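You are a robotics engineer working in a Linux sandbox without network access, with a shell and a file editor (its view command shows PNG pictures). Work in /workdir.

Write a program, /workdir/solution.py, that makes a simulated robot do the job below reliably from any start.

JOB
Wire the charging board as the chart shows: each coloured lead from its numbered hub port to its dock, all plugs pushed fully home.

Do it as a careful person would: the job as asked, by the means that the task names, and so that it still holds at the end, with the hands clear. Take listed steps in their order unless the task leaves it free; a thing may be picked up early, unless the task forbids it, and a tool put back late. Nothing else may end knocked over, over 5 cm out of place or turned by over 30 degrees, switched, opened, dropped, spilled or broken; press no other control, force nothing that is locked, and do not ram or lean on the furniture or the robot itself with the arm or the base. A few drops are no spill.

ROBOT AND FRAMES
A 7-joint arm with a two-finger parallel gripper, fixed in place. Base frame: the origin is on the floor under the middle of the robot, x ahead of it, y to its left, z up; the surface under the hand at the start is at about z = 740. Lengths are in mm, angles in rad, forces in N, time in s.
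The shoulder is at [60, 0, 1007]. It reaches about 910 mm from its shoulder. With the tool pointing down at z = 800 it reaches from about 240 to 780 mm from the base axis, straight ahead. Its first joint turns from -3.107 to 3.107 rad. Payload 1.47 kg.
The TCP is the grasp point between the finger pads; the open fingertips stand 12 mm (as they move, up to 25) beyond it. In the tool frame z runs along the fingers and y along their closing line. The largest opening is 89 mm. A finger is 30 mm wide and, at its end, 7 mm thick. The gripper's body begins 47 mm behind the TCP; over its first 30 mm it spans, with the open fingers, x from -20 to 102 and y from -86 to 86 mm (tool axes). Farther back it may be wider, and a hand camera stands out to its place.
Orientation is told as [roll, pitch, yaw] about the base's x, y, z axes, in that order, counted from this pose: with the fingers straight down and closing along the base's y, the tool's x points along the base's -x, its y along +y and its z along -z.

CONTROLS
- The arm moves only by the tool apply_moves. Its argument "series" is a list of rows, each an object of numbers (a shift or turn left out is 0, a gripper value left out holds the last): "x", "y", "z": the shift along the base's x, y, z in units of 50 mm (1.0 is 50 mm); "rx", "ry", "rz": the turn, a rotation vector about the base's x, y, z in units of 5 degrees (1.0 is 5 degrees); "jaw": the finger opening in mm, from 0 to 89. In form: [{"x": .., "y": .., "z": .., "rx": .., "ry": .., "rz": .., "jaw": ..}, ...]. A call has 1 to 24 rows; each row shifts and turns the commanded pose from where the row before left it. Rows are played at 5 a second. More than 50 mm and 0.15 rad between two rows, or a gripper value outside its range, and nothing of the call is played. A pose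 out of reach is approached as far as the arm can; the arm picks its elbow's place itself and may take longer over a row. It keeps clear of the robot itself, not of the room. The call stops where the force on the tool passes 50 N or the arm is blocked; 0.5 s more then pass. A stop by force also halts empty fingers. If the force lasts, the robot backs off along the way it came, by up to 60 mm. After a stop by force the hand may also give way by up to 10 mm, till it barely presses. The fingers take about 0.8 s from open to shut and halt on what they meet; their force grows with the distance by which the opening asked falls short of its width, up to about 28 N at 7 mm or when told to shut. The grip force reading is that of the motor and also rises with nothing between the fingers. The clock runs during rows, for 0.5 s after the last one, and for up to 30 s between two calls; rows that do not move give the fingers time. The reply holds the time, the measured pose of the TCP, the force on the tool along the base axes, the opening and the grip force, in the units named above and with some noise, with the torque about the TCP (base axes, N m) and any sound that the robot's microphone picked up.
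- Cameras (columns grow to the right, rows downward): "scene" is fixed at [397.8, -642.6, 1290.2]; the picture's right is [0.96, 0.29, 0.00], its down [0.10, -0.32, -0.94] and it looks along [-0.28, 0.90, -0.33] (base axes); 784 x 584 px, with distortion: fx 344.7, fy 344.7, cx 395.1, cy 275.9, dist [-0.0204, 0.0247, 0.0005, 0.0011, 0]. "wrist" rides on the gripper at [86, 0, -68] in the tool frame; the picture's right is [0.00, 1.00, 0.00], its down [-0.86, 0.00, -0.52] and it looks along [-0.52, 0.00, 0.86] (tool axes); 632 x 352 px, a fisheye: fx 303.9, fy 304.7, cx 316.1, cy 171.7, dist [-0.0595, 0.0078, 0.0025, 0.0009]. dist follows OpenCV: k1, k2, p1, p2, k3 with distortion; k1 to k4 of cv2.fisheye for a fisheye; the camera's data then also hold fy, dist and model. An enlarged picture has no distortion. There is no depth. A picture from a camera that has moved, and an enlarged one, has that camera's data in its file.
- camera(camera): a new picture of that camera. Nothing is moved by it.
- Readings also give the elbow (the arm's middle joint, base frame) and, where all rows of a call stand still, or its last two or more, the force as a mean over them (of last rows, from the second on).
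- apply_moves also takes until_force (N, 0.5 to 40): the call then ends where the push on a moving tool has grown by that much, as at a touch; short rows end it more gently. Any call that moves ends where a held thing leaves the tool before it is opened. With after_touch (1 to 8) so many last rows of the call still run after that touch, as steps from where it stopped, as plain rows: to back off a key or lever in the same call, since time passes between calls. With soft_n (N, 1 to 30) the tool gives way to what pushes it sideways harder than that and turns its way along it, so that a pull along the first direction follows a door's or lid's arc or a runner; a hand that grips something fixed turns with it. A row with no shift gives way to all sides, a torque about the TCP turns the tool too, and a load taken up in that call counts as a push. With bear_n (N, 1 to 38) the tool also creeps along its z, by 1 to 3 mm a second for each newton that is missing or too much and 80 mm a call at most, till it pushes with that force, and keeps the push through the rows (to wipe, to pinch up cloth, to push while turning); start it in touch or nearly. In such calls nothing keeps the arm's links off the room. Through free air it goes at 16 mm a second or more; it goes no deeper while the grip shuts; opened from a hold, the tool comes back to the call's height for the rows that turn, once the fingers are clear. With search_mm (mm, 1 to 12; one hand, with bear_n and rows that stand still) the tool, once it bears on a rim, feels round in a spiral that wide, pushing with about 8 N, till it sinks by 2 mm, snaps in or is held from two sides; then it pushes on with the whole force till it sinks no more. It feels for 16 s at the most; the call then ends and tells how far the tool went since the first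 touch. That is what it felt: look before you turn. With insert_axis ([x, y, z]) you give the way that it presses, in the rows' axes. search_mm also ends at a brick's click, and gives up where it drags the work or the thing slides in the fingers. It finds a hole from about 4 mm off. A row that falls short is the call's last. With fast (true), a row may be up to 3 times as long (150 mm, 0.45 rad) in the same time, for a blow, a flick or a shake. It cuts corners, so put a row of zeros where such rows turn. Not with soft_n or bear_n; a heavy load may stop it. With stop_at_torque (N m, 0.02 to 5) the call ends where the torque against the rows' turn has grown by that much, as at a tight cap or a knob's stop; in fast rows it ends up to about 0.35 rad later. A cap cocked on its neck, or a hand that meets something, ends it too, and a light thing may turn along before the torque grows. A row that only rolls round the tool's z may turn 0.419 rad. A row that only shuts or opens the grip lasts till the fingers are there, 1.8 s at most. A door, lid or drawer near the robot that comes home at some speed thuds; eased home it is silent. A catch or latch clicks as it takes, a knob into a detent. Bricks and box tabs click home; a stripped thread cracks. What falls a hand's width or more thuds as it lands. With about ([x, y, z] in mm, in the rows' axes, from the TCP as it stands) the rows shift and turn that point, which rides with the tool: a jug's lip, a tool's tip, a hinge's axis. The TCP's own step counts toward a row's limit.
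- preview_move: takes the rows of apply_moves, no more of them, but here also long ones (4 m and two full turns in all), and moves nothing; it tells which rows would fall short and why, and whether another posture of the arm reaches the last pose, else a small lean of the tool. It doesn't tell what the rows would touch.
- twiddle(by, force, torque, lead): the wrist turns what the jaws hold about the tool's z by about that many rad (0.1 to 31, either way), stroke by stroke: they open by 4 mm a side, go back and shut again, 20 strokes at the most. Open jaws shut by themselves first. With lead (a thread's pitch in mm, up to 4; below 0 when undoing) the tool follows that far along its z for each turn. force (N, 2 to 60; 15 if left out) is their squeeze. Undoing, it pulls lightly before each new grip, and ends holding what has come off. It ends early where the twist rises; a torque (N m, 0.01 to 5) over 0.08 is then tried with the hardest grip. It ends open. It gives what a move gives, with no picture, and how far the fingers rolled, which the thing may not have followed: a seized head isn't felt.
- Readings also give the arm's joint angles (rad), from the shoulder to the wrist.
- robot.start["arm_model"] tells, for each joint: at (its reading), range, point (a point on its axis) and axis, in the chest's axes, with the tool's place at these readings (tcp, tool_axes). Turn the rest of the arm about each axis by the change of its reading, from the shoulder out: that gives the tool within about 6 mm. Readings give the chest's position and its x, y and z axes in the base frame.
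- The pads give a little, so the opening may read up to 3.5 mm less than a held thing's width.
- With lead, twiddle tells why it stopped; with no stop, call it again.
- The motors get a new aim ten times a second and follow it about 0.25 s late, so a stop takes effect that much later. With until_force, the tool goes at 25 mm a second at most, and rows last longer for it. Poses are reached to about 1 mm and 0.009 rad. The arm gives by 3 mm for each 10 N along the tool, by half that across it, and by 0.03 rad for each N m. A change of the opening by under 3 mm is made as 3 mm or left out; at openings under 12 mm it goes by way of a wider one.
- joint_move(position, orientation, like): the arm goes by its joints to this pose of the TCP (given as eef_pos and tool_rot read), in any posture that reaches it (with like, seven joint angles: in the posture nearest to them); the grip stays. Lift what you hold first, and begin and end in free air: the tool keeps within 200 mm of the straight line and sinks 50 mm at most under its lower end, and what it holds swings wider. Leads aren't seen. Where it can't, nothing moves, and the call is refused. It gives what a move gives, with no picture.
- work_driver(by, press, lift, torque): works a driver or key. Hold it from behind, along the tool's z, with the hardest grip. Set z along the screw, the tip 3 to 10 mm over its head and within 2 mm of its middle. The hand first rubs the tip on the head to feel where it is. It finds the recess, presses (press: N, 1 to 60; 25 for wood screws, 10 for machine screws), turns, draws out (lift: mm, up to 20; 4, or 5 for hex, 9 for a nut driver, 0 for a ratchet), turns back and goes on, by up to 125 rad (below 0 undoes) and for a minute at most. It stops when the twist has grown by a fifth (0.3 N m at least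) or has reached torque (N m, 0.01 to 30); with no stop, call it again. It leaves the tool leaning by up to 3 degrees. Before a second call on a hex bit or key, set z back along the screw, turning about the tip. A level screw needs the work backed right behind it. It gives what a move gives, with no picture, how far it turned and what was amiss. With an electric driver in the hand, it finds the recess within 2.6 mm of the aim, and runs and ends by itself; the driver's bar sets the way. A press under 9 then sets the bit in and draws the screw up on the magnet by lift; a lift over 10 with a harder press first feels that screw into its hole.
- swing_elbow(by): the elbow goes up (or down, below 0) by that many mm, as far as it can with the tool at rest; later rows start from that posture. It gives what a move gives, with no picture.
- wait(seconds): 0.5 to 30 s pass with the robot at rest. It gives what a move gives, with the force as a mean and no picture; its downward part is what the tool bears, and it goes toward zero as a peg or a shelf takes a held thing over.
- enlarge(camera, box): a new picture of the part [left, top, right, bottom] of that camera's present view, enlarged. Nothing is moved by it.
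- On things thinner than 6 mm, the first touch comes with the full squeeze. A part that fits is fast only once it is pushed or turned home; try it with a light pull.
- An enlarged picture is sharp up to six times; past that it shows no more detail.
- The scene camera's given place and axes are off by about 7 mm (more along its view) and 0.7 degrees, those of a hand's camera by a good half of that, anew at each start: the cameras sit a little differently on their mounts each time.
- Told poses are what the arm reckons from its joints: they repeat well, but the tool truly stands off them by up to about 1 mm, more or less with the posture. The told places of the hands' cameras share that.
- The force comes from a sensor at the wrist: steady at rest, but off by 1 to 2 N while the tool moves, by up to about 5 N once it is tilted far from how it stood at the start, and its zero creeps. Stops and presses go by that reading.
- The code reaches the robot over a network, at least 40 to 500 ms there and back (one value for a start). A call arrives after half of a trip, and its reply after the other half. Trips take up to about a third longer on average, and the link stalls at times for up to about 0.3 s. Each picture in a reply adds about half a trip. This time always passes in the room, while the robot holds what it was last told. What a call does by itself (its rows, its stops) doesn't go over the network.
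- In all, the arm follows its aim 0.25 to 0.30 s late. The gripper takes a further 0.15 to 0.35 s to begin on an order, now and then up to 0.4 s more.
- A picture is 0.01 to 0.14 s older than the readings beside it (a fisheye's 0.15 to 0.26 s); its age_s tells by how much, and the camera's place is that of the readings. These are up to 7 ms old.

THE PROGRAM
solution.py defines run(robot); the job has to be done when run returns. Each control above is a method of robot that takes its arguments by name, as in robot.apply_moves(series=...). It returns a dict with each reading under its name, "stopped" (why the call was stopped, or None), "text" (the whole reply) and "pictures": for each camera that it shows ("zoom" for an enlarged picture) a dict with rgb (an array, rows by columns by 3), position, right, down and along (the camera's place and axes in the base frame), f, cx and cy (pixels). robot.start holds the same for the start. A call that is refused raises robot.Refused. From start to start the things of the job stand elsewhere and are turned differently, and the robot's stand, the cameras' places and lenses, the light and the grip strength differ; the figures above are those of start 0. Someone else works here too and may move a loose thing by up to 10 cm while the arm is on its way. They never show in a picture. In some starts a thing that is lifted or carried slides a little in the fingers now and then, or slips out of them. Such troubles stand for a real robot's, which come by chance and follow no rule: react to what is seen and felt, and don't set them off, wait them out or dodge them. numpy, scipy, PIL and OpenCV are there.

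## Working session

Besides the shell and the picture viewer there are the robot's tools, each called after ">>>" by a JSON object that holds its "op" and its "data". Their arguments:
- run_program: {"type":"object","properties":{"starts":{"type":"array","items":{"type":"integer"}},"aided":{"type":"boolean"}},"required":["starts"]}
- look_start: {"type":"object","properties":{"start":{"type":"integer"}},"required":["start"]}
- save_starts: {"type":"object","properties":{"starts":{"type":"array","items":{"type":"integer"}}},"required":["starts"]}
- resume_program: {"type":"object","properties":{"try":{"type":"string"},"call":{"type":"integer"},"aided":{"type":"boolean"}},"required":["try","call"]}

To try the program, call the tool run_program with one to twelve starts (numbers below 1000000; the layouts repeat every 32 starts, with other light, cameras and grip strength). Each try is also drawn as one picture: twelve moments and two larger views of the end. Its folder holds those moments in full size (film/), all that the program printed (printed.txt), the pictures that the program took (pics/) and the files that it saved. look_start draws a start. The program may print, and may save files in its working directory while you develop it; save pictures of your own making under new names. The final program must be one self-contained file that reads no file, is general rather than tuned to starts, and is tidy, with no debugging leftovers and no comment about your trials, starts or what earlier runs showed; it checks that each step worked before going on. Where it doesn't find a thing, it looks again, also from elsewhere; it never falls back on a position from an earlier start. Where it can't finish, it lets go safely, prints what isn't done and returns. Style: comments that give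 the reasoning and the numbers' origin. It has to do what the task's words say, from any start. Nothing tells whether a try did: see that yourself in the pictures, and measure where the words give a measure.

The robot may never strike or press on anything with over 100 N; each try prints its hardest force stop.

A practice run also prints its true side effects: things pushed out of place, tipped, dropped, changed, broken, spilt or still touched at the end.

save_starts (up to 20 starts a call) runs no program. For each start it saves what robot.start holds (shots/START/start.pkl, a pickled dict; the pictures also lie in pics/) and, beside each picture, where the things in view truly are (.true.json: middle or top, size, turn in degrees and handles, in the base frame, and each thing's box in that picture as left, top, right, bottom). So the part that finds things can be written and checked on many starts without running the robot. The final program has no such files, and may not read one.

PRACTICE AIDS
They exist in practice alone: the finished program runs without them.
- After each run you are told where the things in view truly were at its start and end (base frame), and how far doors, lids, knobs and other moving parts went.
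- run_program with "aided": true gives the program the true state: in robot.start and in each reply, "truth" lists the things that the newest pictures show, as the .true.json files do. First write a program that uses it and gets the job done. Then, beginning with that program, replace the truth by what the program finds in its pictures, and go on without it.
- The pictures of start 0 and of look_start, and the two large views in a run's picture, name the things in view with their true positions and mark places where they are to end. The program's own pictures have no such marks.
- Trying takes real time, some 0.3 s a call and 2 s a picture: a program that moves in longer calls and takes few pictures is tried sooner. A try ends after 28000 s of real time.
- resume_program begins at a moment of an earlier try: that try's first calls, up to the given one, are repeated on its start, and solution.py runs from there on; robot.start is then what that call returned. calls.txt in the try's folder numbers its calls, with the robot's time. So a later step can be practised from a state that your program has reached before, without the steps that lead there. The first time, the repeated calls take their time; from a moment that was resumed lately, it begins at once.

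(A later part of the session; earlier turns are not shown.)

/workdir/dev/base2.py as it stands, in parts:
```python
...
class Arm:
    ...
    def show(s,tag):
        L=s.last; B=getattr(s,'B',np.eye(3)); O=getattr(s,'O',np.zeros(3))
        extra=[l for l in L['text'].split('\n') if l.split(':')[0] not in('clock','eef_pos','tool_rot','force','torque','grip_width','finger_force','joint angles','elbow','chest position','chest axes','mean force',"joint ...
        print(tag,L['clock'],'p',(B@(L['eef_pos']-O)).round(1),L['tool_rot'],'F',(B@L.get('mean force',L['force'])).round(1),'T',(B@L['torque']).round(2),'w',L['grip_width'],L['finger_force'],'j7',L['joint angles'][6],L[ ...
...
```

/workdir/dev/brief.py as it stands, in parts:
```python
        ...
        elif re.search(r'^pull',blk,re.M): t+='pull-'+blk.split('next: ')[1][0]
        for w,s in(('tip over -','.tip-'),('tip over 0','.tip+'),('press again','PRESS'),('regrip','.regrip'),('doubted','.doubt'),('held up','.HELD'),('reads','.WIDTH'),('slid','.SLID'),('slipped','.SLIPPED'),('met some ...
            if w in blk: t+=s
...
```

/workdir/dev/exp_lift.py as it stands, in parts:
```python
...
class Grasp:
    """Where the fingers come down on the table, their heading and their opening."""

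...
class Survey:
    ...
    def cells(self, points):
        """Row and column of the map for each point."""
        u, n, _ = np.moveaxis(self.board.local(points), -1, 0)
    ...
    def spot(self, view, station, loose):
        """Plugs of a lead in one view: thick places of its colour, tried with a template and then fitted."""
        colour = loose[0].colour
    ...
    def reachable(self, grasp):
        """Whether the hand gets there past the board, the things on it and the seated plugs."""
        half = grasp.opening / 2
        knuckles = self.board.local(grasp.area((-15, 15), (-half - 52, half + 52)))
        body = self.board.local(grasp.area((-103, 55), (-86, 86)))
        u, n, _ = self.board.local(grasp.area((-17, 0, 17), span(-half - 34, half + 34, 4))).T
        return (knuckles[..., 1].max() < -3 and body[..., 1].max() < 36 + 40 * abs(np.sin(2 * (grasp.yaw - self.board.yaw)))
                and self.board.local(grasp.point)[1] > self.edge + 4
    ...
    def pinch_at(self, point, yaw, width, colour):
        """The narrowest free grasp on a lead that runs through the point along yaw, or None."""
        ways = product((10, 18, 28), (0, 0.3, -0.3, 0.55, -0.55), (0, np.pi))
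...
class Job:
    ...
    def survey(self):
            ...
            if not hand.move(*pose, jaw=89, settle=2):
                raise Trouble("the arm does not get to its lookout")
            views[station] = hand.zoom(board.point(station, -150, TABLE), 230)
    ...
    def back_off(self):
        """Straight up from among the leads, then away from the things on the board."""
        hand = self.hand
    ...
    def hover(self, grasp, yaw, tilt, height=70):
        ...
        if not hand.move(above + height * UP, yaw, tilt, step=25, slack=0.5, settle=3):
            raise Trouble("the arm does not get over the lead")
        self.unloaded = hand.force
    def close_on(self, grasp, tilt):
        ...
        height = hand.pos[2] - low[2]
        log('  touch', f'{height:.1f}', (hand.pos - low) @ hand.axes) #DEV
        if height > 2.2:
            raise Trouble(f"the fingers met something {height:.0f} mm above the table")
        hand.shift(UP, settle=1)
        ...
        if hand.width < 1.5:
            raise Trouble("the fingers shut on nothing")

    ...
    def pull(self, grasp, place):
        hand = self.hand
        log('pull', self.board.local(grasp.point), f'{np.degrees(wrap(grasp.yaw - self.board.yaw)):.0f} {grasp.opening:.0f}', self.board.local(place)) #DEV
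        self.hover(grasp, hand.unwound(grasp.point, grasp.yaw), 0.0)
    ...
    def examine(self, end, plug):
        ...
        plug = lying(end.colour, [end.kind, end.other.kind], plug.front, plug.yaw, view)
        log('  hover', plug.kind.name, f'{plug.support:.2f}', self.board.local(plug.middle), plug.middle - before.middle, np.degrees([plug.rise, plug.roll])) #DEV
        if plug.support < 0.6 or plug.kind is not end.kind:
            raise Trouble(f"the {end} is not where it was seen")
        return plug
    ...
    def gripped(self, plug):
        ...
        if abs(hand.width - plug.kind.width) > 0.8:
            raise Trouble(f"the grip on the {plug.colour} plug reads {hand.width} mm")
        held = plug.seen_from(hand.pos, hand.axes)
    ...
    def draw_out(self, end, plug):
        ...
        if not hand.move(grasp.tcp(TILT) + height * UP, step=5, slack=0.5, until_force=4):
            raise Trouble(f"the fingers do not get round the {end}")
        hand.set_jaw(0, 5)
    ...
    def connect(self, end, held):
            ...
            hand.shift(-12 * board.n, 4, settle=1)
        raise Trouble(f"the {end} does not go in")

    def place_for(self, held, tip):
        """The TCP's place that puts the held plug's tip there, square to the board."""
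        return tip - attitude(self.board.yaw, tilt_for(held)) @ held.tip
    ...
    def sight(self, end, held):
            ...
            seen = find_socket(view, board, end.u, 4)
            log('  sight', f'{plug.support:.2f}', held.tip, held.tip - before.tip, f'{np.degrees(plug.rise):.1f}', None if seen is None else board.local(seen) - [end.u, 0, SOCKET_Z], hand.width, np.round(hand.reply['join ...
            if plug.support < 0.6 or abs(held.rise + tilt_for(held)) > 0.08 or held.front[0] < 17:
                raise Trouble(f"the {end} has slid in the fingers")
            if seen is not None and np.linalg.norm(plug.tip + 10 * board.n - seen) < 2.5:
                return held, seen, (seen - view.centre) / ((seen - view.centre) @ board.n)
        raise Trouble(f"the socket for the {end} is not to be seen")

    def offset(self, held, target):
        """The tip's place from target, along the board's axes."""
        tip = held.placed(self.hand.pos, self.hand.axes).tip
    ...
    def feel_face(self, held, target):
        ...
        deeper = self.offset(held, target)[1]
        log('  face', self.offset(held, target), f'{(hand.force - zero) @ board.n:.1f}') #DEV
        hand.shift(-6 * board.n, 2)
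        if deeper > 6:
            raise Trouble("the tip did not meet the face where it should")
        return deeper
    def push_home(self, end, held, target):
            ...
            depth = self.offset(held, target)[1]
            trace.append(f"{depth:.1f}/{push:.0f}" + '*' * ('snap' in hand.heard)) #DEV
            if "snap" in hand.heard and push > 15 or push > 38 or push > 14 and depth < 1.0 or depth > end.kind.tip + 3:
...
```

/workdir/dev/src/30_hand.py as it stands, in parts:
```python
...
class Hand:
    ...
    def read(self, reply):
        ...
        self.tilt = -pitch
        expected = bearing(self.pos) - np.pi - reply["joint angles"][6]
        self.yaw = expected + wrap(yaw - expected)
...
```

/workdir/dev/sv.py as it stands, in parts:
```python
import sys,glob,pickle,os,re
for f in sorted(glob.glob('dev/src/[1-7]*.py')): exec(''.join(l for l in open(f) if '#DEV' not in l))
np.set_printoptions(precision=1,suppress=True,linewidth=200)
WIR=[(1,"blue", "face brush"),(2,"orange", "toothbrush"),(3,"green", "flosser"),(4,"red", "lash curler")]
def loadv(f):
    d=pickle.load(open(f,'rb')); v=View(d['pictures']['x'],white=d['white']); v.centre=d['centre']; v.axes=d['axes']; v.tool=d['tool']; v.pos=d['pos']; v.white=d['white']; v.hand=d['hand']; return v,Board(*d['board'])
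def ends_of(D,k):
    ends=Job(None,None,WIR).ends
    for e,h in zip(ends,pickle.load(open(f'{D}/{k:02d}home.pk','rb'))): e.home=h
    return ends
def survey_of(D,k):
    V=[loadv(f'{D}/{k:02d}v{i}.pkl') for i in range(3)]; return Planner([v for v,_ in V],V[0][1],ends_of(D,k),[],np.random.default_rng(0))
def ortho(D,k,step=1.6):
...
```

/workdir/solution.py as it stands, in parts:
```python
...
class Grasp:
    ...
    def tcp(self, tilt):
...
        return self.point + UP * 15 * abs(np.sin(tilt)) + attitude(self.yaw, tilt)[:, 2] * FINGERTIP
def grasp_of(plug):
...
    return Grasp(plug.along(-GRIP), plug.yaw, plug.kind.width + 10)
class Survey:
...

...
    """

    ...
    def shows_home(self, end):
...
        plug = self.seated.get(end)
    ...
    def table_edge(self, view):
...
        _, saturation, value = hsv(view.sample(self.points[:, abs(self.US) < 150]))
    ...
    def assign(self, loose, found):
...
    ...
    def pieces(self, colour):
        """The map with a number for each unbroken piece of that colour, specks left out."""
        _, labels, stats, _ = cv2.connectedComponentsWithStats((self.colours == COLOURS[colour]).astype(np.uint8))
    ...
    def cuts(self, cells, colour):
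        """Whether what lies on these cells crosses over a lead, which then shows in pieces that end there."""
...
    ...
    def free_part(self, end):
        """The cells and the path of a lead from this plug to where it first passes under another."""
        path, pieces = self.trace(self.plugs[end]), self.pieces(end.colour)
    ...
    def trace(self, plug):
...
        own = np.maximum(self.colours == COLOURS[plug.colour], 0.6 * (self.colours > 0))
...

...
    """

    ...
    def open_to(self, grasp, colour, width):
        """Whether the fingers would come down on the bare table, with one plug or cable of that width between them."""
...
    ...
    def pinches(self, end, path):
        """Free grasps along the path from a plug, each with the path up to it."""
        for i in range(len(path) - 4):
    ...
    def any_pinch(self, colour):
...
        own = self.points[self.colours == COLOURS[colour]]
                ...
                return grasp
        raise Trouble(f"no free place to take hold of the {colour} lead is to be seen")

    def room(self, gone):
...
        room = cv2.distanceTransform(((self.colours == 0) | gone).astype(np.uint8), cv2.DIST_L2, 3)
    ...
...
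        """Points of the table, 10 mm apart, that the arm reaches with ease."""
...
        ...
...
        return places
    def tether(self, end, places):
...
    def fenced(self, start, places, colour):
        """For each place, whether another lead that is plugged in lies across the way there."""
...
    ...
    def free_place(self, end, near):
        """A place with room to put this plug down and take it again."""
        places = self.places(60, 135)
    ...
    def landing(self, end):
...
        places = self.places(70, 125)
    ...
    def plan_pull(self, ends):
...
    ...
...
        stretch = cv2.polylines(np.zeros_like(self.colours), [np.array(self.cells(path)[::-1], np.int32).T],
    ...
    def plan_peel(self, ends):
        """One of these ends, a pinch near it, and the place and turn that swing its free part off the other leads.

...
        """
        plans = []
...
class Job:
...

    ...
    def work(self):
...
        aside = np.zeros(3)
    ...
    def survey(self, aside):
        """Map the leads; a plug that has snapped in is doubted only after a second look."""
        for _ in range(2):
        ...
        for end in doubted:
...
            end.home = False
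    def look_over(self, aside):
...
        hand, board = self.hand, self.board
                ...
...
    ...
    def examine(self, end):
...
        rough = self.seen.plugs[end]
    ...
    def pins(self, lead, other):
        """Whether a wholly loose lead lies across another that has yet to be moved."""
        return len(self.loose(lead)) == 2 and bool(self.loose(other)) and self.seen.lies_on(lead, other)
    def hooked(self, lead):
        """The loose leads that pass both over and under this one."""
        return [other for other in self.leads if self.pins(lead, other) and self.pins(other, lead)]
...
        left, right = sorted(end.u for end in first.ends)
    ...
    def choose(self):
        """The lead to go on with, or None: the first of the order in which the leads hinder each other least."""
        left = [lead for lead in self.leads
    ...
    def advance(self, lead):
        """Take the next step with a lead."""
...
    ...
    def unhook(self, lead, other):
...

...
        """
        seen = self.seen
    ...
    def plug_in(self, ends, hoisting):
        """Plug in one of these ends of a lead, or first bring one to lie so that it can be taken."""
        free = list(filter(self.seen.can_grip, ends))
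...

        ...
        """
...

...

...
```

```bash
cd /workdir; cat > dev/src/60_survey.py <<'EOF'


# ---------------------------------------------------------------------------------------------------- the table


class Grasp:
    """Where the fingers come down on the table, their heading and their opening."""

    def __init__(self, point, yaw, opening):
        self.point, self.yaw, self.opening = at_height(point, TABLE), yaw, opening

    def area(self, alongs, sides):
        return grid(self.point, heading(self.yaw), np.array(alongs), heading(self.yaw + np.pi / 2), np.array(sides))

    def tcp(self, tilt):
        """The TCP's place when the fingertips, which are 30 wide, touch the table with one corner."""
        return self.point + UP * 15 * abs(np.sin(tilt)) + attitude(self.yaw, tilt)[:, 2] * FINGERTIP


def grasp_of(plug):
    """The grasp by which a plug is plugged in: heading its way, with 5 mm to spare on either side."""
    return Grasp(plug.along(-GRIP), plug.yaw, plug.kind.width + 10)


class Survey:
    """A map of the leads on the table before the board, at 1 mm a cell, from three views straight down.

    seated and plugs hold the poses of the ends that are in their sockets and of those that lie loose.
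    """

    US = span(-500, 500, 1)
    NS = span(-330, 10, 1)
    STATIONS = (-270, 0, 270)  # where along the board the views are taken

    def __init__(self, views, board, ends):
        self.board = board
        self.views = views #DEV
        self.points = grid(board.point(0, 0, TABLE + CABLE), board.u, self.US, board.n, self.NS)
        self.edge = self.table_edge(views[1])
        self.seated = {}
        for end in ends:
            plug = end.seated(board).fitted(views[self.station(end.u)], IN_SOCKET)
            if plug.support > (0.35 if end.home else 0.6):  # one that has snapped in may be half under a cable
                self.seated[end] = plug
        maps = [view.sample(self.points, view.colours, cv2.INTER_NEAREST) for view in views]
        self.colours = np.choose(self.station(self.US), maps)
        self.colours[self.NS > -1] = 0
        self.plugs = {}
        for colour in COLOURS:
            loose = [end for end in ends if end.colour == colour and end not in self.seated]
            if loose:
                found = [plug for view, u in zip(views, self.STATIONS) for plug in self.spot(view, u, loose)]
                self.assign(loose, found)

    def shows_home(self, end):
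        """Whether a plug sits square and against its socket's face, within what so far a view can tell."""
        plug = self.seated.get(end)
        return plug is not None and self.board.local(plug.front)[1] > -2 and abs(wrap(plug.yaw - self.board.yaw)) < 0.13

    def station(self, u):
        return np.argmin([abs(u - station) for station in self.STATIONS], axis=0)

    def table_edge(self, view):
        """The n at which the table's grey begins."""
        _, saturation, value = hsv(view.sample(self.points[:, abs(self.US) < 150]))
        grey = ((saturation < 0.22) & (value > 0.6 * np.median(value))).mean(axis=1) > 0.5
        return self.NS[np.argmax(np.cumsum(0.5 - grey))]

    def cells(self, points):
        """Row and column of the map for each point."""
        u, n, _ = np.moveaxis(self.board.local(points), -1, 0)
        return (np.clip(np.round(n - self.NS[0]).astype(int), 0, len(self.NS) - 1),
                np.clip(np.round(u - self.US[0]).astype(int), 0, len(self.US) - 1))

    def spot(self, view, station, loose):
        """Plugs of a lead in one view: thick places of its colour, tried with a template and then fitted."""
        colour = loose[0].colour
        colours = view.colours.copy()
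        for plug in self.seated.values():
            colours[grown(plug.silhouette(view), 3)] = len(COLOURS) + 1
        colours = view.sample(self.points, colours, cv2.INTER_NEAREST)
        own = (colours == COLOURS[colour]).astype(np.float32)
        cover = np.maximum(own, 0.4 * (colours > 0))  # another lead may lie across the plug
        in_view = (abs(self.US - station) < 160 + abs(self.US) // 4) & (self.NS[:, None] < 0)
        thick = (cv2.blur(own, (9, 9)) > 0.7) & in_view  # a cable fills under half of such a square
        middles = self.points[::2, ::2][thick[::2, ::2]]
        if not len(middles):
            return []
        # The template, ahead and left of the body's middle: on body and sleeve; before the tip and beside both.
        inside = [*product(range(-12, 13, 3), (-4, 0, 4)), *product(range(-27, -14, 2), (-1, 1))]
        outside = [*product((17, 19), (-4, -2, 0, 2, 4)), *product((-25, -22, -19), (-8, -6, 6, 8)),
                   *product((-10, -3, 3, 10), (-12, 12))]
        yaws = np.radians(np.arange(0, 360, 7.5))
        scores = np.zeros((len(yaws), len(middles)))
        for score, yaw in zip(scores, yaws):
            for offsets, seen, weight in ((inside, cover, 1.0), (outside, own, -0.7)):
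                score += weight * seen[self.cells(middles[:, None] + offsets @ attitude(yaw)[:, :2].T)].mean(axis=1)
        found = []
        while scores.max() > 0.6 and len(found) < 5 * len(loose):
            i, j = np.unravel_index(scores.argmax(), scores.shape)
            front = middles[j] + heading(yaws[i]) * BODY / 2
            found += [lying(colour, end.kind, front, yaws[i], view) for end in loose]
            scores[np.ix_(np.cos(yaws - yaws[i]) > 0, distance(middles, middles[j]) < BODY / 2)] = 0
        return found

    def assign(self, loose, found):
        """Give a lead's loose ends the best fits that are not one and the same plug; a poor fit is none."""
        def overlap(one, other):
            return np.all(abs((one.middle - other.middle) @ attitude(one.yaw)) < (26, 9, 20))

        def score(choice):
            plugs = [plug for plug in choice if plug is not None]
            return -1.0 if len(plugs) == 2 and overlap(*plugs) else sum(merit(plug) - 0.45 for plug in plugs)

        options = [[None] + [plug for plug in found if plug.kind is end.kind] for end in loose]
        best = max(product(*options), key=score)
        self.plugs.update({end: plug for end, plug in zip(loose, best) if plug is not None})

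    def pieces(self, colour):
        """The map with a number for each unbroken piece of that colour, specks left out."""
        _, labels, stats, _ = cv2.connectedComponentsWithStats((self.colours == COLOURS[colour]).astype(np.uint8))
        return labels * (stats[labels, cv2.CC_STAT_AREA] > 30)

    def cuts(self, cells, colour):
        """Whether what lies on these cells crosses over a lead, which then shows in pieces that end there."""
        return len(set(self.pieces(colour)[grown(cells, 3)]) - {0}) > 1

    def lies_on(self, lead, other):
        return lead is not other and self.cuts(self.colours == COLOURS[lead.colour], other.colour)

    def free_part(self, end):
        """The cells and the path of a lead from this plug to where it first passes under another."""
        path, pieces = self.trace(self.plugs[end]), self.pieces(end.colour)
        labels = pieces[self.cells(path)]
        own = labels[1:9].max()  # these points lie on the plug
        return (pieces == own) & (pieces > 0), path[:np.flatnonzero(labels == own)[-1] + 1]

    def trace(self, plug):
        """Points 4 mm apart from a plug's front along its cable, also under others; it prefers to go straight on."""
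        own = np.maximum(self.colours == COLOURS[plug.colour], 0.6 * (self.colours > 0))
        own = cv2.GaussianBlur(own, (0, 0), 1.2)
        path = [at_height(plug.along(-x), TABLE) for x in span(0, BODY + 8, 4)]
        yaw, turns = plug.yaw + np.pi, span(-0.6, 0.6, 0.06)
        while len(path) < (CABLE_LENGTH + BODY) / 4:
            ways = np.array([heading(yaw + turn) for turn in turns])
            feelers = path[-1] + ways[:, None] * span(3, 13, 2)[:, None]
            scores = own[self.cells(feelers)].mean(axis=1) - 0.3 * turns ** 2
            if scores.max() < 0.35:
                break
            yaw += turns[scores.argmax()]
            path.append(path[-1] + 4 * heading(yaw))
        return np.array(path)


class Planner(Survey):
    """A survey that also tells where the fingers can take hold and where there is room to put a lead.

    Grasps at the failed points are not tried again, and the dice keep a plan that achieves nothing from recurring.
    Scores count in millimetres of free room round a plug.
    """

    SLACK_REACH = CABLE_LENGTH - 90  # so far from its anchor a plug still leaves its cable slack

    def __init__(self, views, board, ends, failed, dice):
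        super().__init__(views, board, ends)
        self.failed, self.dice = failed, dice

    def reachable(self, grasp):
        """Whether the hand gets there past the board, the things on it and the seated plugs.

        Beside the opening the fingers stand out by 34 at the sockets' height and by 52 at the boxes' tops. The
        body and the camera pass over the boxes, but not the things on them, which begin 39 behind the faces; the
        body's corners are cut off. The arm reaches 720 at the table.
        """
        half, local = grasp.opening / 2, self.board.local
        u, n, _ = local(grasp.area((-17, 0, 17), span(-half - 34, half + 34, 4))).T
        knuckles = local(grasp.area((-15, 15), (-half - 52, half + 52)))[..., 1].max()
        body = local(grasp.area((-103, 55), (-86, 86)))[..., 1].max()
        corner = 40 * abs(np.sin(2 * (grasp.yaw - self.board.yaw)))
        return (knuckles < -3 and body < 36 + corner
                and local(grasp.point)[1] > self.edge + 4 and radius(grasp.point) < 700
                and not any(np.any((abs(u - end.u) < 11) & (n > -48)) for end in self.seated))

    def open_to(self, grasp, colour, width):
        """Whether the fingers would come down on the bare table, with one plug or cable of that width between them."""
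        if any(distance(grasp.point, point) < 10 for point in self.failed) or not self.reachable(grasp):
            return False
        sides = span(-grasp.opening / 2 - 8, grasp.opening / 2 + 8, 1)  # the fingertips are 30 x 7
        seen = self.colours[self.cells(grasp.area(span(-17, 17, 1), sides))]
        own = (seen == COLOURS[colour]) & (abs(sides) < grasp.opening / 2 - 1)[:, None]
        strands = np.sum(own[1:] > own[:-1], axis=0)
        doubled = ((strands > 1) & (width == CABLE)) | (own.sum(axis=0) > 1.25 * width + 3)
        return np.sum((seen > 0) & ~own) < 8 and np.sum(doubled) < 8

    def can_grip(self, end):
        return end in self.plugs and self.open_to(grasp_of(self.plugs[end]), end.colour, end.kind.width)

    def pinch_at(self, point, yaw, width, colour):
        """The narrowest free grasp on a lead that runs through the point along yaw, or None."""
        yaw += np.pi * (np.cos(yaw - bearing(point)) > 0)  # heading toward the robot, the last joint is mid-range
        ways = product((10, 18, 28), (0, 0.3, -0.3, 0.55, -0.55), (0, np.pi))
        grasps = (Grasp(point, yaw + twist + flip, width + gap) for gap, twist, flip in ways)
        return next((grasp for grasp in grasps if self.open_to(grasp, colour, width)), None)

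    def pinches(self, end, path):
        """Free grasps along the path from a plug, each with the path up to it."""
        for i in range(len(path) - 4):
            chord = path[max(i - 4, 0)] - path[i + 4]
            width = end.kind.width if i < 13 else CABLE  # up to 52 mm back the pads reach the plug
            grasp = self.pinch_at(path[i], np.arctan2(chord[1], chord[0]), width, end.colour)
            if grasp is not None:
                yield grasp, path[:i + 1]

    def any_pinch(self, colour):
        """A free grasp anywhere on a lead, but not where its cable hangs in the air from a socket."""
        own = self.points[self.colours == COLOURS[colour]]
        seated = [plug for plug in self.seated.values() if plug.colour == colour]
        for point in self.dice.permutation(own)[:80]:
            near = own[distance(own, point) < 12]
            way = np.linalg.svd(near - near.mean(axis=0), full_matrices=False)[2][0]
            grasp = self.pinch_at(near.mean(axis=0), np.arctan2(way[1], way[0]), CABLE, colour)
            if grasp is not None and all(distance(point, plug.front) > 130 for plug in seated):
                return grasp
        raise Trouble(f"no free place to take hold of the {colour} lead is to be seen")

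    def room(self, gone):
        """For each cell, how far it is from the row of plugs, the table's edge and the leads, but for what is gone."""
        room = cv2.distanceTransform(((self.colours == 0) | gone).astype(np.uint8), cv2.DIST_L2, 3)
        return np.minimum(room, np.minimum(-55 - self.NS, self.NS - self.edge)[:, None])

    def places(self, off_edge, off_board):
        """Points of the table, 10 mm apart, that the arm reaches with ease."""
        places = self.points[::10, ::10].reshape(-1, 3) - CABLE * UP
        u, n, _ = self.board.local(places).T
        places = places[(abs(u) < 450) & (n < -off_board) & (n > self.edge + off_edge) & (radius(places) < 650)]
        if not len(places):
            raise Trouble("no room is to be seen between the board and the table's edge")
        return places

    def tether(self, end, places):
        """How far places are from where the lead's other end is held; 0 if that is loose."""
        return distance(places, end.other.anchor(self.board)) * (end.other in self.seated)

    def fenced(self, start, places, colour):
        """For each place, whether another lead that is plugged in lies across the way there."""
        wired = grown(np.isin(self.colours, [COLOURS[end.colour] for end in self.seated if end.colour != colour]), 8)
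        return wired[self.cells(start + (places - start) * span(0, 1, 0.04)[:, None, None])].any(axis=0)

    def free_place(self, end, near):
        """A place with room to put this plug down and take it again."""
        places = self.places(60, 135)
        room = self.room(self.colours == COLOURS[end.colour])[self.cells(places)]
        taut = np.maximum(self.tether(end, places) - self.SLACK_REACH, 0)
        return places[np.argmax(np.minimum(room, 45) - 0.12 * distance(places, at_height(near, TABLE)) - taut)]

    def landing(self, end):
        """Where the lead's other plug is to lie once this end is plugged in: with the cable neither taut nor looped."""
        places = self.places(70, 125)
        room = self.room(self.colours == COLOURS[end.colour])[self.cells(places)]
        chord = distance(places, end.anchor(self.board))
        onward = distance(places, self.board.point(end.other.u, -150, TABLE))
        scores = (np.minimum(room, 70) - 0.5 * np.maximum(chord - self.SLACK_REACH, 0)
                  - 0.25 * np.maximum(250 - chord, 0) - 0.02 * onward + self.dice.normal(0, 1, len(places)))
        log('  landing', self.board.local(places[scores.argmax()]), f'room {room[scores.argmax()]:.0f} chord {chord[scores.argmax()]:.0f}') #DEV
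        return places[scores.argmax()]

    def plan_pull(self, ends):
        """An end, a pinch near it, a place to draw that to and a turn, such that the plug comes to lie in the clear."""
        places = self.places(60, 90)
        plans = []
        for end in filter(self.plugs.get, ends):
            trace = self.trace(self.plugs[end])[:60]
            for grasp, path in list(self.pinches(end, trace))[::3]:
                plans.append(self.best_pull(end, grasp, path, trace[len(path) + 2] - path[-1], places))
        if plans:
            return max(plans, key=lambda plan: plan[0])[1:]
        # No plug or no pinch near one is to be seen: draw any part of the lead some 120 mm on, to show more of it.
        end = ends[0]
        grasp = self.any_pinch(end.colour)
        room = self.room(self.colours == COLOURS[end.colour])[self.cells(places)]
        scores = (np.minimum(room, 50) / 2 - 0.2 * abs(distance(places, grasp.point) - 120)
                  - np.maximum(self.tether(end, places) - self.tether(end, grasp.point), 0)
                  - 30 * self.fenced(grasp.point, places, end.colour))
        return end, grasp, places[np.argmax(scores + self.dice.normal(0, 3, len(places)))], 0.0

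    def best_pull(self, end, grasp, path, onward, places):
        """The score and the plan of the best pull from one pinch, beyond which the cable runs onward (12 mm of it)."""
        stretch = cv2.polylines(np.zeros_like(self.colours), [np.array(self.cells(path)[::-1], np.int32).T],
                                isClosed=False, color=1, thickness=40)
        room = self.room((self.colours == COLOURS[end.colour]) & (stretch > 0))
        way = places - grasp.point
        far = distance(places, grasp.point) + 1e-6
        # On a short length of cable the plug goes along as on a rod; on a long one it trails as on a string.
        plug, length = grasp_of(self.plugs[end]).point, max(4.0 * len(path) - GRIP, 0)
        trailing = places + (plug - places) * np.minimum(length / (distance(places, plug)[:, None] + 1e-6), 1)
        stiff = np.exp(-(length / 90) ** 2)
        ends_at = stiff * (plug + way) + (1 - stiff) * trailing
        half_wired = end.other in self.seated
        scores = (np.minimum(room[self.cells(ends_at)], 50) + 0.3 * np.minimum(room[self.cells(places)], 25)
                  - 0.04 * far - 0.2 * np.maximum(far - 220, 0)  # a long pull stirs up the other leads
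                  - 100 * (far < 65)  # a short one springs back
                  - 0.04 * length - 0.5 * max(length - 90, 0) * half_wired  # a long tail makes loops
                  - 30 * self.fenced(grasp.point, places, end.colour)
                  + 15 * np.minimum(way @ onward / (12 * far) - 0.3, 0)  # a cable draws its plug, but can't push it
                  - np.maximum(self.tether(end, places) + length - CABLE_LENGTH + 70, 0)
                  + self.dice.normal(0, 1.5, len(places)))
        place = places[scores.argmax()]
        # A plug that points away from the wired end leaves its cable without a loop.
        x, y, _ = place - self.board.point(end.other.u, -150, TABLE)
        turn = np.clip(wrap(np.arctan2(y, x) - self.plugs[end].yaw), -1.2, 1.2) if half_wired and length < 30 else 0.0
        return scores.max(), end, grasp, place, turn

    def plan_peel(self, ends):
        """One of these ends, a pinch near it, and the place and turn that swing its free part off the other leads.

        The part is taken to swing as a whole about a hinge on its path. None if no such swing is worth making.
        """
        plans = []
        for end in ends:
            cells, path = self.free_part(end)
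            grasp, held = next(self.pinches(end, path[:36]), (None, path))
            room = self.room(cells)
            # Room wanted: 30 round the plug, 20 along the cable, less toward where that passes under the other lead.
            wanted = np.minimum(np.arange(len(path))[::-1] - 4.0, 20)
            wanted[:8] = 30
            for hinge, turn in product(range(len(held) + 6, len(path), 2), span(-1, 1, 0.05)):
                swung = np.r_[path[hinge] + (path[:hinge] - path[hinge]) @ attitude(turn).T, path[hinge:]]
                clear = np.min(room[self.cells(swung)][wanted > 0] / wanted[wanted > 0])
                place = swung[len(held) - 1]
                if (clear > 0.3 and self.board.local(swung[0])[1] > self.edge + 50
                        and self.reachable(Grasp(place, grasp.yaw + turn, grasp.opening))):
                    bend = abs(turn) / (hinge - len(held))  # a sharp bend springs back
                    score = min(clear, 0.8) - distance(place, grasp.point) / 500 - 5 * bend
                    plans.append((score, end, grasp, place, turn))
        if not plans:
            return None
        _, end, grasp, place, turn = max(plans, key=lambda plan: plan[0])
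        return (end, grasp, place, turn) if distance(place, grasp.point) > 20 else None
EOF
cat > dev/src/70_job.py <<'EOF'


# ---------------------------------------------------------------------------------------------------- the job


TILT = 0.14  # the hand leans back so far on a level plug, which keeps its body off the things on the docks
HOIST_TILT = 0.7  # leaning back so far, it reaches high enough for a lead to hang free
HANG = 490.0  # the other plug then hangs so far below the TCP (and 40 behind it)
TOUCH = 2.5  # just over the force reading's error on a moving tool
SNAG = 4.0  # under the 5 N that may draw a seated plug
FIRM = 38.0  # over the 35 N that the stiffest plug takes, and under the arm's own stop at 50 N


class Job:
    """The rounds of looking, choosing and acting."""

    ROUNDS = 60  # eight are needed where nothing is in the way
    PATIENCE = 26  # steps and troubles with one lead before it is given up

    def __init__(self, hand, board, wiring):
        self.hand, self.board = hand, board
        self.leads = [Lead(*row) for row in wiring]
        self.ends = [end for lead in self.leads for end in lead.ends]
        self.dice = np.random.default_rng(0)
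        self.failed = []  # where grasps have come to nothing since the last plug went home
        self.seen = None  # the newest survey
        self.end = self.grasp = None  # what the fingers are at
        self.on_top = None  # the lead that was last laid on top of the others

    def work(self):
        """Go on till a survey shows all plugs home, or nothing more is to be tried. The hand ends clear."""
        aside = np.zeros(3)
        for _ in range(self.ROUNDS):
            lead = self.grasp = None
            try:
                self.survey(aside)
                lead = self.choose()
                dev_survey(self, self.seen, [lead.colour] if lead else []) #DEV
                if lead is None:
                    return
                lead.steps += 1
                self.advance(lead)
                aside = np.zeros(3)
            except Trouble as trouble:
                print(trouble)
                log('TROUBLE', trouble) #DEV
                if lead is not None:
                    lead.troubles += 1
                if self.grasp is not None:
                    self.failed.append(self.grasp.point)
                self.let_go()
                aside = self.dice.uniform(-1, 1, 3) * [40, 20, 20]  # look again from elsewhere
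        self.back_off()

    # Looking.

    def survey(self, aside):
        """Map the leads; a plug that has snapped in is doubted only after a second look."""
        for _ in range(2):
            self.seen = Planner(self.look_over(aside), self.board, self.ends, self.failed, self.dice)
            doubted = [end for end in self.ends if end.home and not self.seen.shows_home(end)]
            if not doubted:
                return
            log('doubted', *doubted) #DEV
        for end in doubted:
            print(f"the {end} is no longer seen to be home")
            end.home = False

    def look_over(self, aside):
        """The views for a survey. The hand heads toward the robot, so that its fingers hide nothing of the table."""
        hand, board = self.hand, self.board
        n, z, tilt = -180, TABLE + 340, -0.31  # the camera then takes in all from the sockets to the table's edge
        self.back_off()
        u = board.local(hand.pos)[0]
        hand.move(board.point(np.clip(u, min(Survey.STATIONS), max(Survey.STATIONS)), n, z), settle=0)
        views = {}
        for station in sorted(Survey.STATIONS, reverse=bool(u > 0)):
            lookout = board.point(*(aside + [station, n, z]))
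            yaw = hand.unwound(lookout, board.yaw + np.pi)
            if not views:
                hand.swing(lookout, yaw, tilt)
            # Four rows at rest outlast the arm's lag and the picture's age.
            if not hand.move(lookout, yaw, tilt, jaw=WIDE_OPEN, settle=4):
                raise Trouble("the arm does not get to its lookout")
            views[station] = hand.zoom(board.point(station, -150, TABLE), 230)
        return [views[station] for station in Survey.STATIONS]

    def examine(self, end):
        """Hover over a plug and find anew from close by which end it is and how it lies: it may have been moved."""
        log('connect', end) #DEV
        rough = self.seen.plugs[end]
        self.hover(end, grasp_of(rough), TILT)
        view = self.hand.zoom(rough.middle, 40)
        dump('h', view, self.board) #DEV
        fits = {one: lying(one.colour, one.kind, rough.front, rough.yaw, view) for one in self.loose(end.lead)}
        self.end = max(fits, key=lambda one: merit(fits[one]))
        plug = fits[self.end]
        log('  hover', plug.kind.name, f'{plug.support:.2f}', self.board.local(plug.middle), plug.middle - rough.middle, np.degrees([plug.rise, plug.roll])) #DEV
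        if plug.support < 0.55:
            raise Trouble(f"the {end} is not where it was seen")
        return self.end, plug

    # Choosing.

    def loose(self, lead):
        return [end for end in lead.ends if end not in self.seen.seated]

    def pins(self, lead, other):
        """Whether a wholly loose lead lies across another that has yet to be moved."""
        return len(self.loose(lead)) == 2 and bool(self.loose(other)) and self.seen.lies_on(lead, other)

    def hooked(self, lead):
        """The loose leads that pass both over and under this one."""
        return [other for other in self.leads if self.pins(lead, other) and self.pins(other, lead)]

    def hindrance(self, first, later):
        """How much speaks against wiring one lead before another."""
        left, right = sorted(end.u for end in first.ends)
        plugs = [self.board.local(self.seen.plugs[end].middle) for end in later.ends if end in self.seen.plugs]
        # A wired lead hangs in a loop before its two sockets, and the plugs that lie there get under it.
        covered = sum((n + 270) / 100 * np.clip(1 - max(left - u, u - right) / 100, 0.05, 1) for u, n, _ in plugs)
        return (covered + 5 * (later is self.on_top) + 10 * (2 - len(self.loose(later)))  # finish what is begun
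                + 30 * self.pins(later, first)  # take from the top
                + 5 * len(self.hooked(later))  # unhook while there is room
                + 100 * (first.steps // 10))  # let a stubborn lead wait

    def choose(self):
        """The lead to go on with, or None: the first of the order in which the leads hinder each other least."""
        left = [lead for lead in self.leads
                if lead.steps + lead.troubles < self.PATIENCE and not all(end.home for end in lead.ends)]
        if not left:
            return None
        costs = {pair: self.hindrance(*pair) for pair in permutations(left, 2)}
        return min(permutations(left), key=lambda order: sum(map(costs.get, combinations(order, 2))))[0]

    def advance(self, lead):
        """Take the next step with a lead."""
        unsure = [end for end in lead.ends if end in self.seen.seated and not end.home]
        hooked, loose = self.hooked(lead), self.loose(lead)
        if unsure:
            self.press_again(unsure[0])
        elif hooked:
            self.unhook(lead, hooked[0])
        else:
            if lead.troubles % 4 > 1:  # after two troubles the other end gets its turn
                loose.reverse()
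            self.plug_in(loose, hoisting=len(loose) == 2 and self.on_top is not lead)

    def unhook(self, lead, other):
        """Two leads lie hooked into each other, so that lifting either would lift both.

        Lay an end aside that is on top; failing that, plug it in, which holds its lead while the other is drawn off.
        """
        seen = self.seen

        def shortfall(end):
            path = seen.free_part(end)[1]
            return distance(path[-1], self.board.socket(end.u)) - 4 * len(path)

        ends = [end for one, two in ((lead, other), (other, lead)) for end in one.ends
                if end in seen.plugs and seen.cuts(seen.free_part(end)[0], two.colour)]
        plan = seen.plan_peel(ends) if lead.peels + other.peels < 3 else None
        if plan is not None:
            log('peel', plan[0], plan[3]) #DEV
            lead.peels += 1
            self.pull(*plan)
        else:
            log('anchor', *ends) #DEV
            self.plug_in([min(ends, key=shortfall)] if ends else lead.ends, hoisting=False)

    def plug_in(self, ends, hoisting):
        """Plug in one of these ends of a lead, or first bring one to lie so that it can be taken."""
        free = list(filter(self.seen.can_grip, ends))
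        if not free:
            self.pull(*self.seen.plan_pull(ends))
            return
        end, plug = self.examine(min(free, key=lambda one: self.seen.plugs[one].on_side))
        # The hand follows a plug's pitch, beyond what may be the fit's error, as far as its wrist stays off the
        # things on the docks: they begin 39 behind the faces and are up to 290 high, and the body is 55 deep.
        pitch = plug.rise - np.clip(plug.rise, -0.06, 0.02)
        self.close_on(grasp_of(plug), np.clip(TILT + pitch, (self.board.local(plug.middle)[1] + 25) / 290, 0.25))
        if 9 < self.hand.width < 21 and not self.holds_flat(plug):  # between a plug's height and its diagonal
            self.tip_over(end, plug)
            return
        held = self.gripped(plug)
        self.guarded(self.hand.pos + 40 * UP, tilt=TILT)
        if hoisting:
            self.hoist(end)
        else:
            self.carry(end)
        self.connect(end, held)

    # Taking hold and letting go.

    def back_off(self):
        """Straight up from among the leads, then away from the things on the board."""
        hand = self.hand
        u, n, z = self.board.local(hand.pos)
        if z < TABLE + 95:  # the fingertips are then above the boxes
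            hand.move(at_height(hand.pos, TABLE + 95), step=12, settle=0)
        if n > -130:
            hand.move(self.board.point(u, -140, max(z, TABLE + 130)), settle=0)

    def upright(self):
        """Get out of an awkward posture, if there is room for it."""
        hand = self.hand
        _, n, z = self.board.local(hand.pos)
        if (z > TABLE + 150 and n < -110) or z > TABLE + 330:
            hand.swing(hand.pos, hand.yaw, hand.tilt)

    def hover(self, end, grasp, tilt, height=70):
        """Turn the hand high up and away from the board, then bring it over a grasp."""
        hand = self.hand
        self.end, self.grasp = end, grasp
        above = grasp.tcp(tilt) + height * UP
        yaw = hand.unwound(above, grasp.yaw)
        u, n, _ = self.board.local(above)
        high = self.board.point(np.clip(u, -350, 350), min(n, -170), TABLE + 260)
        hand.swing(high, yaw + bearing(high) - bearing(above), tilt)
        if not hand.move(above, yaw, tilt, jaw=grasp.opening, step=25, settle=2):
            raise Trouble("the arm does not get over the lead")

    def close_on(self, grasp, tilt):
        """Feel for the table and shut the fingers a millimetre above it."""
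        hand = self.hand
        low = grasp.tcp(tilt)
        if hand.pos[2] > low[2] + 50:
            hand.move(low + 50 * UP, hand.nearest(grasp.yaw), tilt, jaw=grasp.opening, settle=0)
        if hand.move(low + 6 * UP, hand.nearest(grasp.yaw), tilt, step=5, until_force=TOUCH):
            hand.move(low - 4 * UP, hand.nearest(grasp.yaw), tilt, step=1.5, until_force=TOUCH)
        height = hand.pos[2] - low[2]
        log('  touch', f'{height:.1f}', (hand.pos - low) @ hand.axes, f'{tilt:.2f}') #DEV
        if height > 2.2:  # over half a cable's thickness
            raise Trouble(f"the fingers met something {height:.0f} mm above the table")
        hand.shift(UP, settle=1)
        hand.set_jaw(0, 5)
        log('  grip', hand.width, hand.reply['finger_force']) #DEV
        if not self.holding():
            raise Trouble("the fingers shut on nothing")

    def holding(self):
        """Whether anything is in the shut fingers; a cable reads less than its thickness, as the pads give."""
        return self.hand.shut and self.hand.width >= 1.5

    def holds_flat(self, plug):
        return abs(self.hand.width - plug.kind.width) <= 0.8

    def gripped(self, plug):
        """The pose in the hand of a plug that has just been gripped: the pads have centred and squared it."""
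        hand = self.hand
        if not self.holds_flat(plug):
            raise Trouble(f"the grip on the {plug.colour} plug reads {hand.width} mm")
        held = plug.seen_from(hand.pos, hand.axes)
        return Plug(plug.colour, plug.kind, held.front * [1, 0, 1], attitude(0, held.rise))

    def guarded(self, pos, yaw=None, tilt=None, **options):
        """Move with a lead in hand. A tug may pass, so go on after it; two within 40 mm are a snag."""
        hand = self.hand
        width, stopped_at = hand.width, None
        while True:
            arrived = hand.move(pos, yaw, tilt, step=20, until_force=SNAG, **options)
            if hand.width < width / 2 or not self.holding():
                raise Trouble("the lead slipped out of the fingers")
            if arrived:
                return
            log('  stop', self.board.local(hand.pos), hand.force, hand.width, (hand.reply["stopped"] or "")[:70]) #DEV
            if stopped_at is not None and distance(hand.pos, stopped_at) < 40:
                raise Trouble("the move with the lead is held up")
            stopped_at = hand.pos
            if not hand.reply["stopped"]:
                self.upright()

    def seek_room(self):
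        """Bring what the fingers hold over a free place, on a slant from high up so that the lead lies down drawn out."""
        hand, board = self.hand, self.board
        u, n, z = board.local(hand.pos)
        self.upright()
        hand.move(board.point(u, min(n, -110), max(z, TABLE + 90)), step=10, until_force=1.5 * SNAG)
        place = self.seen.free_place(self.end, board.point(u - np.sign(u) * max(z - TABLE - 250, 0), n, z))
        hand.move(place + 90 * UP, hand.limited(place, hand.yaw), TILT, step=20, until_force=1.5 * SNAG)

    def set_down(self, play=9):
        """Lower the fingertips to 2 mm above the table, or to what lies there, and open them by play."""
        hand = self.hand
        hand.move(at_height(hand.pos, TABLE + FINGERTIP + 2 + 15 * abs(hand.tilt)), step=5, until_force=TOUCH)
        hand.set_jaw(hand.width + play)

    def let_go(self):
        """Lay down what the fingers hold, and get clear."""
        hand = self.hand
        if self.holding():
            if hand.pos[2] > TABLE + FINGERTIP + 12:
                self.seek_room()
            self.set_down()
        elif hand.shut:
            hand.set_jaw(14)
        self.back_off()

    def regrip(self, held):
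        """Let a plug that has slid lie down between the loosened fingers, and take it anew."""
        hand = self.hand
        log('  regrip') #DEV
        self.seek_room()
        self.set_down(play=4)
        front = hand.pos + hand.axes @ [np.clip(held.front[0], GRIP - 10, GRIP + 10), 0, -FINGERTIP]
        plug = Plug(held.colour, held.kind, at_height(front, TABLE + held.kind.resting(0)), attitude(hand.yaw))
        self.close_on(grasp_of(plug), TILT)
        held = self.gripped(plug)
        self.guarded(hand.pos + 60 * UP)
        return held

    # Moving leads.

    def pull(self, end, grasp, place, turn):
        """Pinch a lead, lift it over its neighbours and put it down at place."""
        hand = self.hand
        log('pull', self.board.local(grasp.point), f'{np.degrees(wrap(grasp.yaw - self.board.yaw)):.0f} {grasp.opening:.0f}', self.board.local(place)) #DEV
        self.hover(end, grasp, 0.0)
        view = hand.zoom(grasp.point, 40)
        dump('h', view, self.board) #DEV
        jaws = grasp.area(span(-12, 12, 1), span(-0.5, 0.5, 0.04) * grasp.opening) + 3 * UP
        between = view.sample(jaws, view.colours, cv2.INTER_NEAREST)
        own = between == COLOURS[end.colour]
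        log('  between', own.any(axis=0).mean(), np.mean((between > 0) & ~own)) #DEV
        if own.any(axis=0).mean() < 0.3 or np.mean((between > 0) & ~own) > 0.05:
            raise Trouble(f"the {end.colour} lead is not where it was seen")
        self.close_on(grasp, 0.0)
        if hand.width > USB_A.width + 3:
            raise Trouble("the fingers hold more than one plug")
        self.guarded(hand.pos + (25 + distance(place, grasp.point) / 15) * UP)
        self.guarded(at_height(place, hand.pos[2]), hand.limited(place, hand.yaw + turn))
        self.set_down()

    def tip_over(self, end, plug):
        """Roll a plug that does not lie flat by 45 degrees, past its balance, and let it go just above the table.

        It is rolled the way it leans. If its cable rolls it back, the other way is tried, and then a place on
        the far side of the lead's other socket, where the cable is twisted otherwise.
        """
        hand, board, tried = self.hand, self.board, end.lead.tipped
        lean = plug.roll % np.pi - np.pi / 2
        roll = 0.8 if lean > 0.14 else -0.8
        if len(tried) % 2 and not 0.35 < abs(lean) < 1.2:
            roll = -tried[-1]
        near = hand.pos
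        if tried and len(tried) % 2 == 0:
            across = np.sign(end.other.u - board.local(near)[0])
            near = board.point(end.other.u + across * self.dice.uniform(80, 250), -190, TABLE)
        tried.append(roll)
        tips = self.seen.free_place(end, near) + 18 * UP  # the lower finger needs that height to open
        lift = 30 + distance(tips, hand.pos) / 3

        def awkwardness(option):
            """The rolled hand's wrist, 350 from the fingertips, is to stay off the board and within reach."""
            wrist = tips + 350 * attitude(option, 0, roll)[:, 2]
            return max(board.local(wrist)[1] + 90, radius(wrist) - 680, 0) + 10 * abs(option - hand.yaw)

        yaw = min(bearing(tips) - np.pi + span(-2.1, 2.1, 0.1), key=awkwardness)
        log('  tip over', roll, board.local(tips), f'{yaw - hand.yaw:.1f}') #DEV
        self.guarded(hand.pos + 30 * UP)
        self.guarded((hand.pos + tips) / 2 + lift * UP, (hand.yaw + yaw) / 2, 0.0)
        self.guarded(tips + (FINGERTIP + 15) * UP, yaw)
        self.guarded(tips + attitude(yaw, 0, roll)[:, 2] * FINGERTIP, roll=roll)
        hand.set_jaw(hand.width + 14)
        hand.move(hand.pos + 50 * hand.axes[:, 2], roll=roll, step=10)

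    def socket_yaw(self, end):
        return self.hand.unwound(self.board.socket(end.u), self.board.yaw)

    def hoist(self, end):
        """Lift the lead till it hangs free, and lay it down on top of the others on the way to the socket.

        That frees it from under them, lets its twist out, and leaves its other plug where it can be taken next.
        """
        hand, board = self.hand, self.board
        side = np.sign(bearing(board.socket(end.u)) - np.pi - self.socket_yaw(end))

        def over(spot, height):
            """Place and heading for the lead to hang over a spot, with the last joint wound as for the socket."""
            yaw = bearing(spot) - np.pi - side * hand.EASY_TURN
            return spot + 40 * heading(yaw) + height * UP, yaw

        places = self.seen.places(80, 165)
        too_far = np.maximum(radius(places) - 550, 0)  # farther out the arm does not get high enough
        start = places[np.argmin(distance(places, hand.pos) + 10 * too_far)]
        self.guarded(start + 200 * UP, hand.carried(start))
        self.guarded(start + 380 * UP)
        hand.swing(hand.pos, over(start, 0)[1], TILT)  # while the other plug still lies, the lead can't swing
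        self.guarded(*over(start, 400), 0.4)
        self.guarded(*over(start, HANG + 55), HOIST_TILT)
        self.on_top = end.lead
        landing = self.seen.landing(end)
        yaw = over(landing, 0)[1]
        # Led on the way that the hand heads, the hanging plug lies down on a flat face.
        ahead = heading(yaw + np.clip(wrap(board.yaw - yaw), -0.45, 0.45))
        self.guarded(*over(landing - 30 * ahead, HANG + 55), HOIST_TILT)
        self.guarded(*over(landing - 30 * ahead, HANG), HOIST_TILT)
        self.guarded(*over(landing + 70 * ahead, HANG - 70), HOIST_TILT)
        # Sinking by as much as it travels, the hand pays the cable out without dragging that plug.
        lane = board.point(end.u, -190, TABLE)
        height = HANG - 70 - distance(landing + 70 * ahead, lane)
        self.guarded(*over(lane, max(height, 150)), 0.3)

    def carry(self, end):
        """Take a plug over the other leads to the front of its socket.

        It rises toward its anchor, so that the cable stays slack. For a long way or a wide turn it goes higher,
        so that the cable clears the others and passes under the fingers.
        """
        hand, board = self.hand, self.board
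        lane = board.point(end.u, -140, TABLE)
        wide_turn = abs(hand.carried(lane) - self.socket_yaw(end)) > 1.6
        high = wide_turn or (end.other.home and distance(lane, hand.pos) > 200)
        anchor = end.other.anchor(board)
        u, n, _ = board.local(anchor + (hand.pos - anchor) * 300 / max(self.seen.tether(end, hand.pos), 300))
        for place in (board.point(u, min(n, -140), TABLE + (200 if high else 110)), lane + (170 if high else 110) * UP):
            self.guarded(place, hand.carried(place))
        if high:
            hand.swing(hand.pos, self.socket_yaw(end), TILT)
        else:
            self.guarded(hand.pos, hand.limited(lane, self.socket_yaw(end)))

    # Plugging in.

    def connect(self, end, gripped):
        """Bring the gripped plug before its socket and push it home, till it is heard to snap in."""
        hand, board = self.hand, self.board
        self.approach(end, gripped)
        held, regripped = gripped, False
        for across, up in ((0, 0), (0, 0), (0, 1), (0, -1), (1, 0), (-1, 0)):  # the arm is true to about 1 mm
            held, target, ray = self.sight(end, gripped, held)
            if has_slid(held):
                if regripped:
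                    raise Trouble(f"the {end} does not stay straight in the fingers")
                print(f"the {end} has slid in the fingers")
                gripped = held = self.regrip(held)
                regripped = True
                self.approach(end, held)
                continue
            # The picture tells where the tip is across the line of sight, the touch where it is along it.
            target = target + ray * self.feel_face(held, target) + across * board.u + up * UP
            self.set_tip(held, target - 5 * board.n, step=4)
            self.set_tip(held, target - 3 * board.n)
            self.set_tip(held, target - 1.5 * board.n, settle=3)
            if self.push(end, held, target, hand.force):
                hand.set_jaw(end.kind.width + 9)  # no wider, for the next port is only 40 off
                end.home = True
                self.failed.clear()
                return
            hand.shift(-12 * board.n, 4, settle=1)
        raise Trouble(f"the {end} does not go in")

    def press_again(self, end):
        """Take hold of a plug that is in its socket, but askew or not fully home, and push it in straight.

        It may have snapped in before, so only the next survey tells whether that has helped.
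        """
        hand, plug = self.hand, self.seen.seated[end]
        log('press again', end, self.board.local(plug.front)) #DEV
        grasp, height = grasp_of(plug), SOCKET_Z - TABLE - 5  # the fingertips level with the plug's underside
        grasp.yaw = self.board.yaw
        self.hover(end, grasp, TILT, height + 40)
        if not hand.move(grasp.tcp(TILT) + height * UP, step=5, settle=3, until_force=SNAG):
            raise Trouble(f"the fingers do not get round the {end}")
        zero = hand.force
        hand.set_jaw(0, 5)
        held = self.gripped(plug)
        socket = self.board.socket(end.u)
        hand.shift(-self.offset(held, socket)[0] * self.board.u, 3, settle=1)
        self.push(end, held, socket, zero)
        hand.set_jaw(end.kind.width + 9)
        end.home = True

    def approach(self, end, held):
        """Come down before the socket from above the cables that hang there."""
        socket, inward = self.board.socket(end.u), self.board.n
        self.guarded(self.place_for(held, socket - 60 * inward + 40 * UP), self.socket_yaw(end), tilt_for(held))
        self.guarded(self.place_for(held, socket - 25 * inward + 25 * UP))
        self.guarded(self.place_for(held, socket - 16 * inward))

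    def place_for(self, held, tip):
        """The TCP's place that puts the held plug's tip there, square to the board."""
        return tip - attitude(self.board.yaw, tilt_for(held)) @ held.tip

    def set_tip(self, held, tip, **options):
        self.hand.move(self.place_for(held, tip), self.hand.nearest(self.board.yaw), tilt_for(held), **options)

    def offset(self, held, target):
        """The tip's place from target, along the board's axes."""
        tip = held.placed(self.hand.pos, self.hand.axes).tip
        return self.board.local(tip) - self.board.local(target)

    def sight(self, end, gripped, held):
        """How the plug sits in the hand, where its socket is, and the line of sight for each mm into the face.

        Plug and socket are taken from one picture and from close together, so that the camera's errors cancel.
        The tip is held a little low, to leave the socket in view.
        """
        hand, board = self.hand, self.board
        socket = board.socket(end.u)
        for lower in (1, 3, 5, 2):
            short = 10 * board.n + lower * UP
            self.set_tip(held, socket - short, step=5, settle=3, until_force=SNAG)
            view = hand.zoom(socket - 25 * board.n, 30)
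            dump('s', view, board) #DEV
            plug = in_fingers(gripped.placed(hand.pos, hand.axes), view)
            before = held #DEV
            held = plug.seen_from(hand.pos, hand.axes)
            seen = find_socket(view, board, end.u, 4)
            log('  sight', f'{plug.support:.2f}', held.tip, held.tip - before.tip, f'{np.degrees(plug.rise):.1f}', None if seen is None else board.local(seen) - [end.u, 0, SOCKET_Z], hand.width, np.round(hand.reply['joint angles'], 1)) #DEV
            if has_slid(held):
                return held, None, None
            if seen is not None and distance(plug.tip + short, seen) < 3:
                return held, seen, (seen - view.centre) / ((seen - view.centre) @ board.n)
        raise Trouble(f"the socket for the {end} is not to be seen")

    def feel_face(self, held, target):
        """How much farther than reckoned the tip goes till it touches the plain face, 8 mm above the socket."""
        hand, board = self.hand, self.board
        self.set_tip(held, target + 8 * UP - 6 * board.n, step=4)
        self.set_tip(held, target + 8 * UP - 4 * board.n, settle=3)
        zero = hand.force #DEV
        hand.shift(11 * board.n, 22, until_force=TOUCH)
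        hand.shift(1.5 * board.n, settle=2)  # the hand gives way after a stop; this brings it back in touch
        deeper = self.offset(held, target)[1]
        log('  face', self.offset(held, target), f'{(hand.force - zero) @ board.n:.1f}') #DEV
        hand.shift(-6 * board.n, 2)
        if deeper > 6:
            raise Trouble("the tip did not meet the face where it should")
        return deeper

    def push(self, end, held, target, zero):
        """Push in short steps, giving way to side forces, then take all force off; True if the plug snapped in.

        The arm gives by up to 0.3 mm for each newton, so that much shift undoes a force.
        """
        hand, board = self.hand, self.board
        axes = np.array([board.u, board.n, UP])
        hand.heard = ""
        trace = [self.offset(held, target)] #DEV
        for _ in range(24):
            side, push, lift = axes @ (hand.force - zero) * [1, -1, 1]
            depth = self.offset(held, target)[1]
            trace.append(f"{depth:.1f}/{push:.0f}" + '*' * ('snap' in hand.heard)) #DEV
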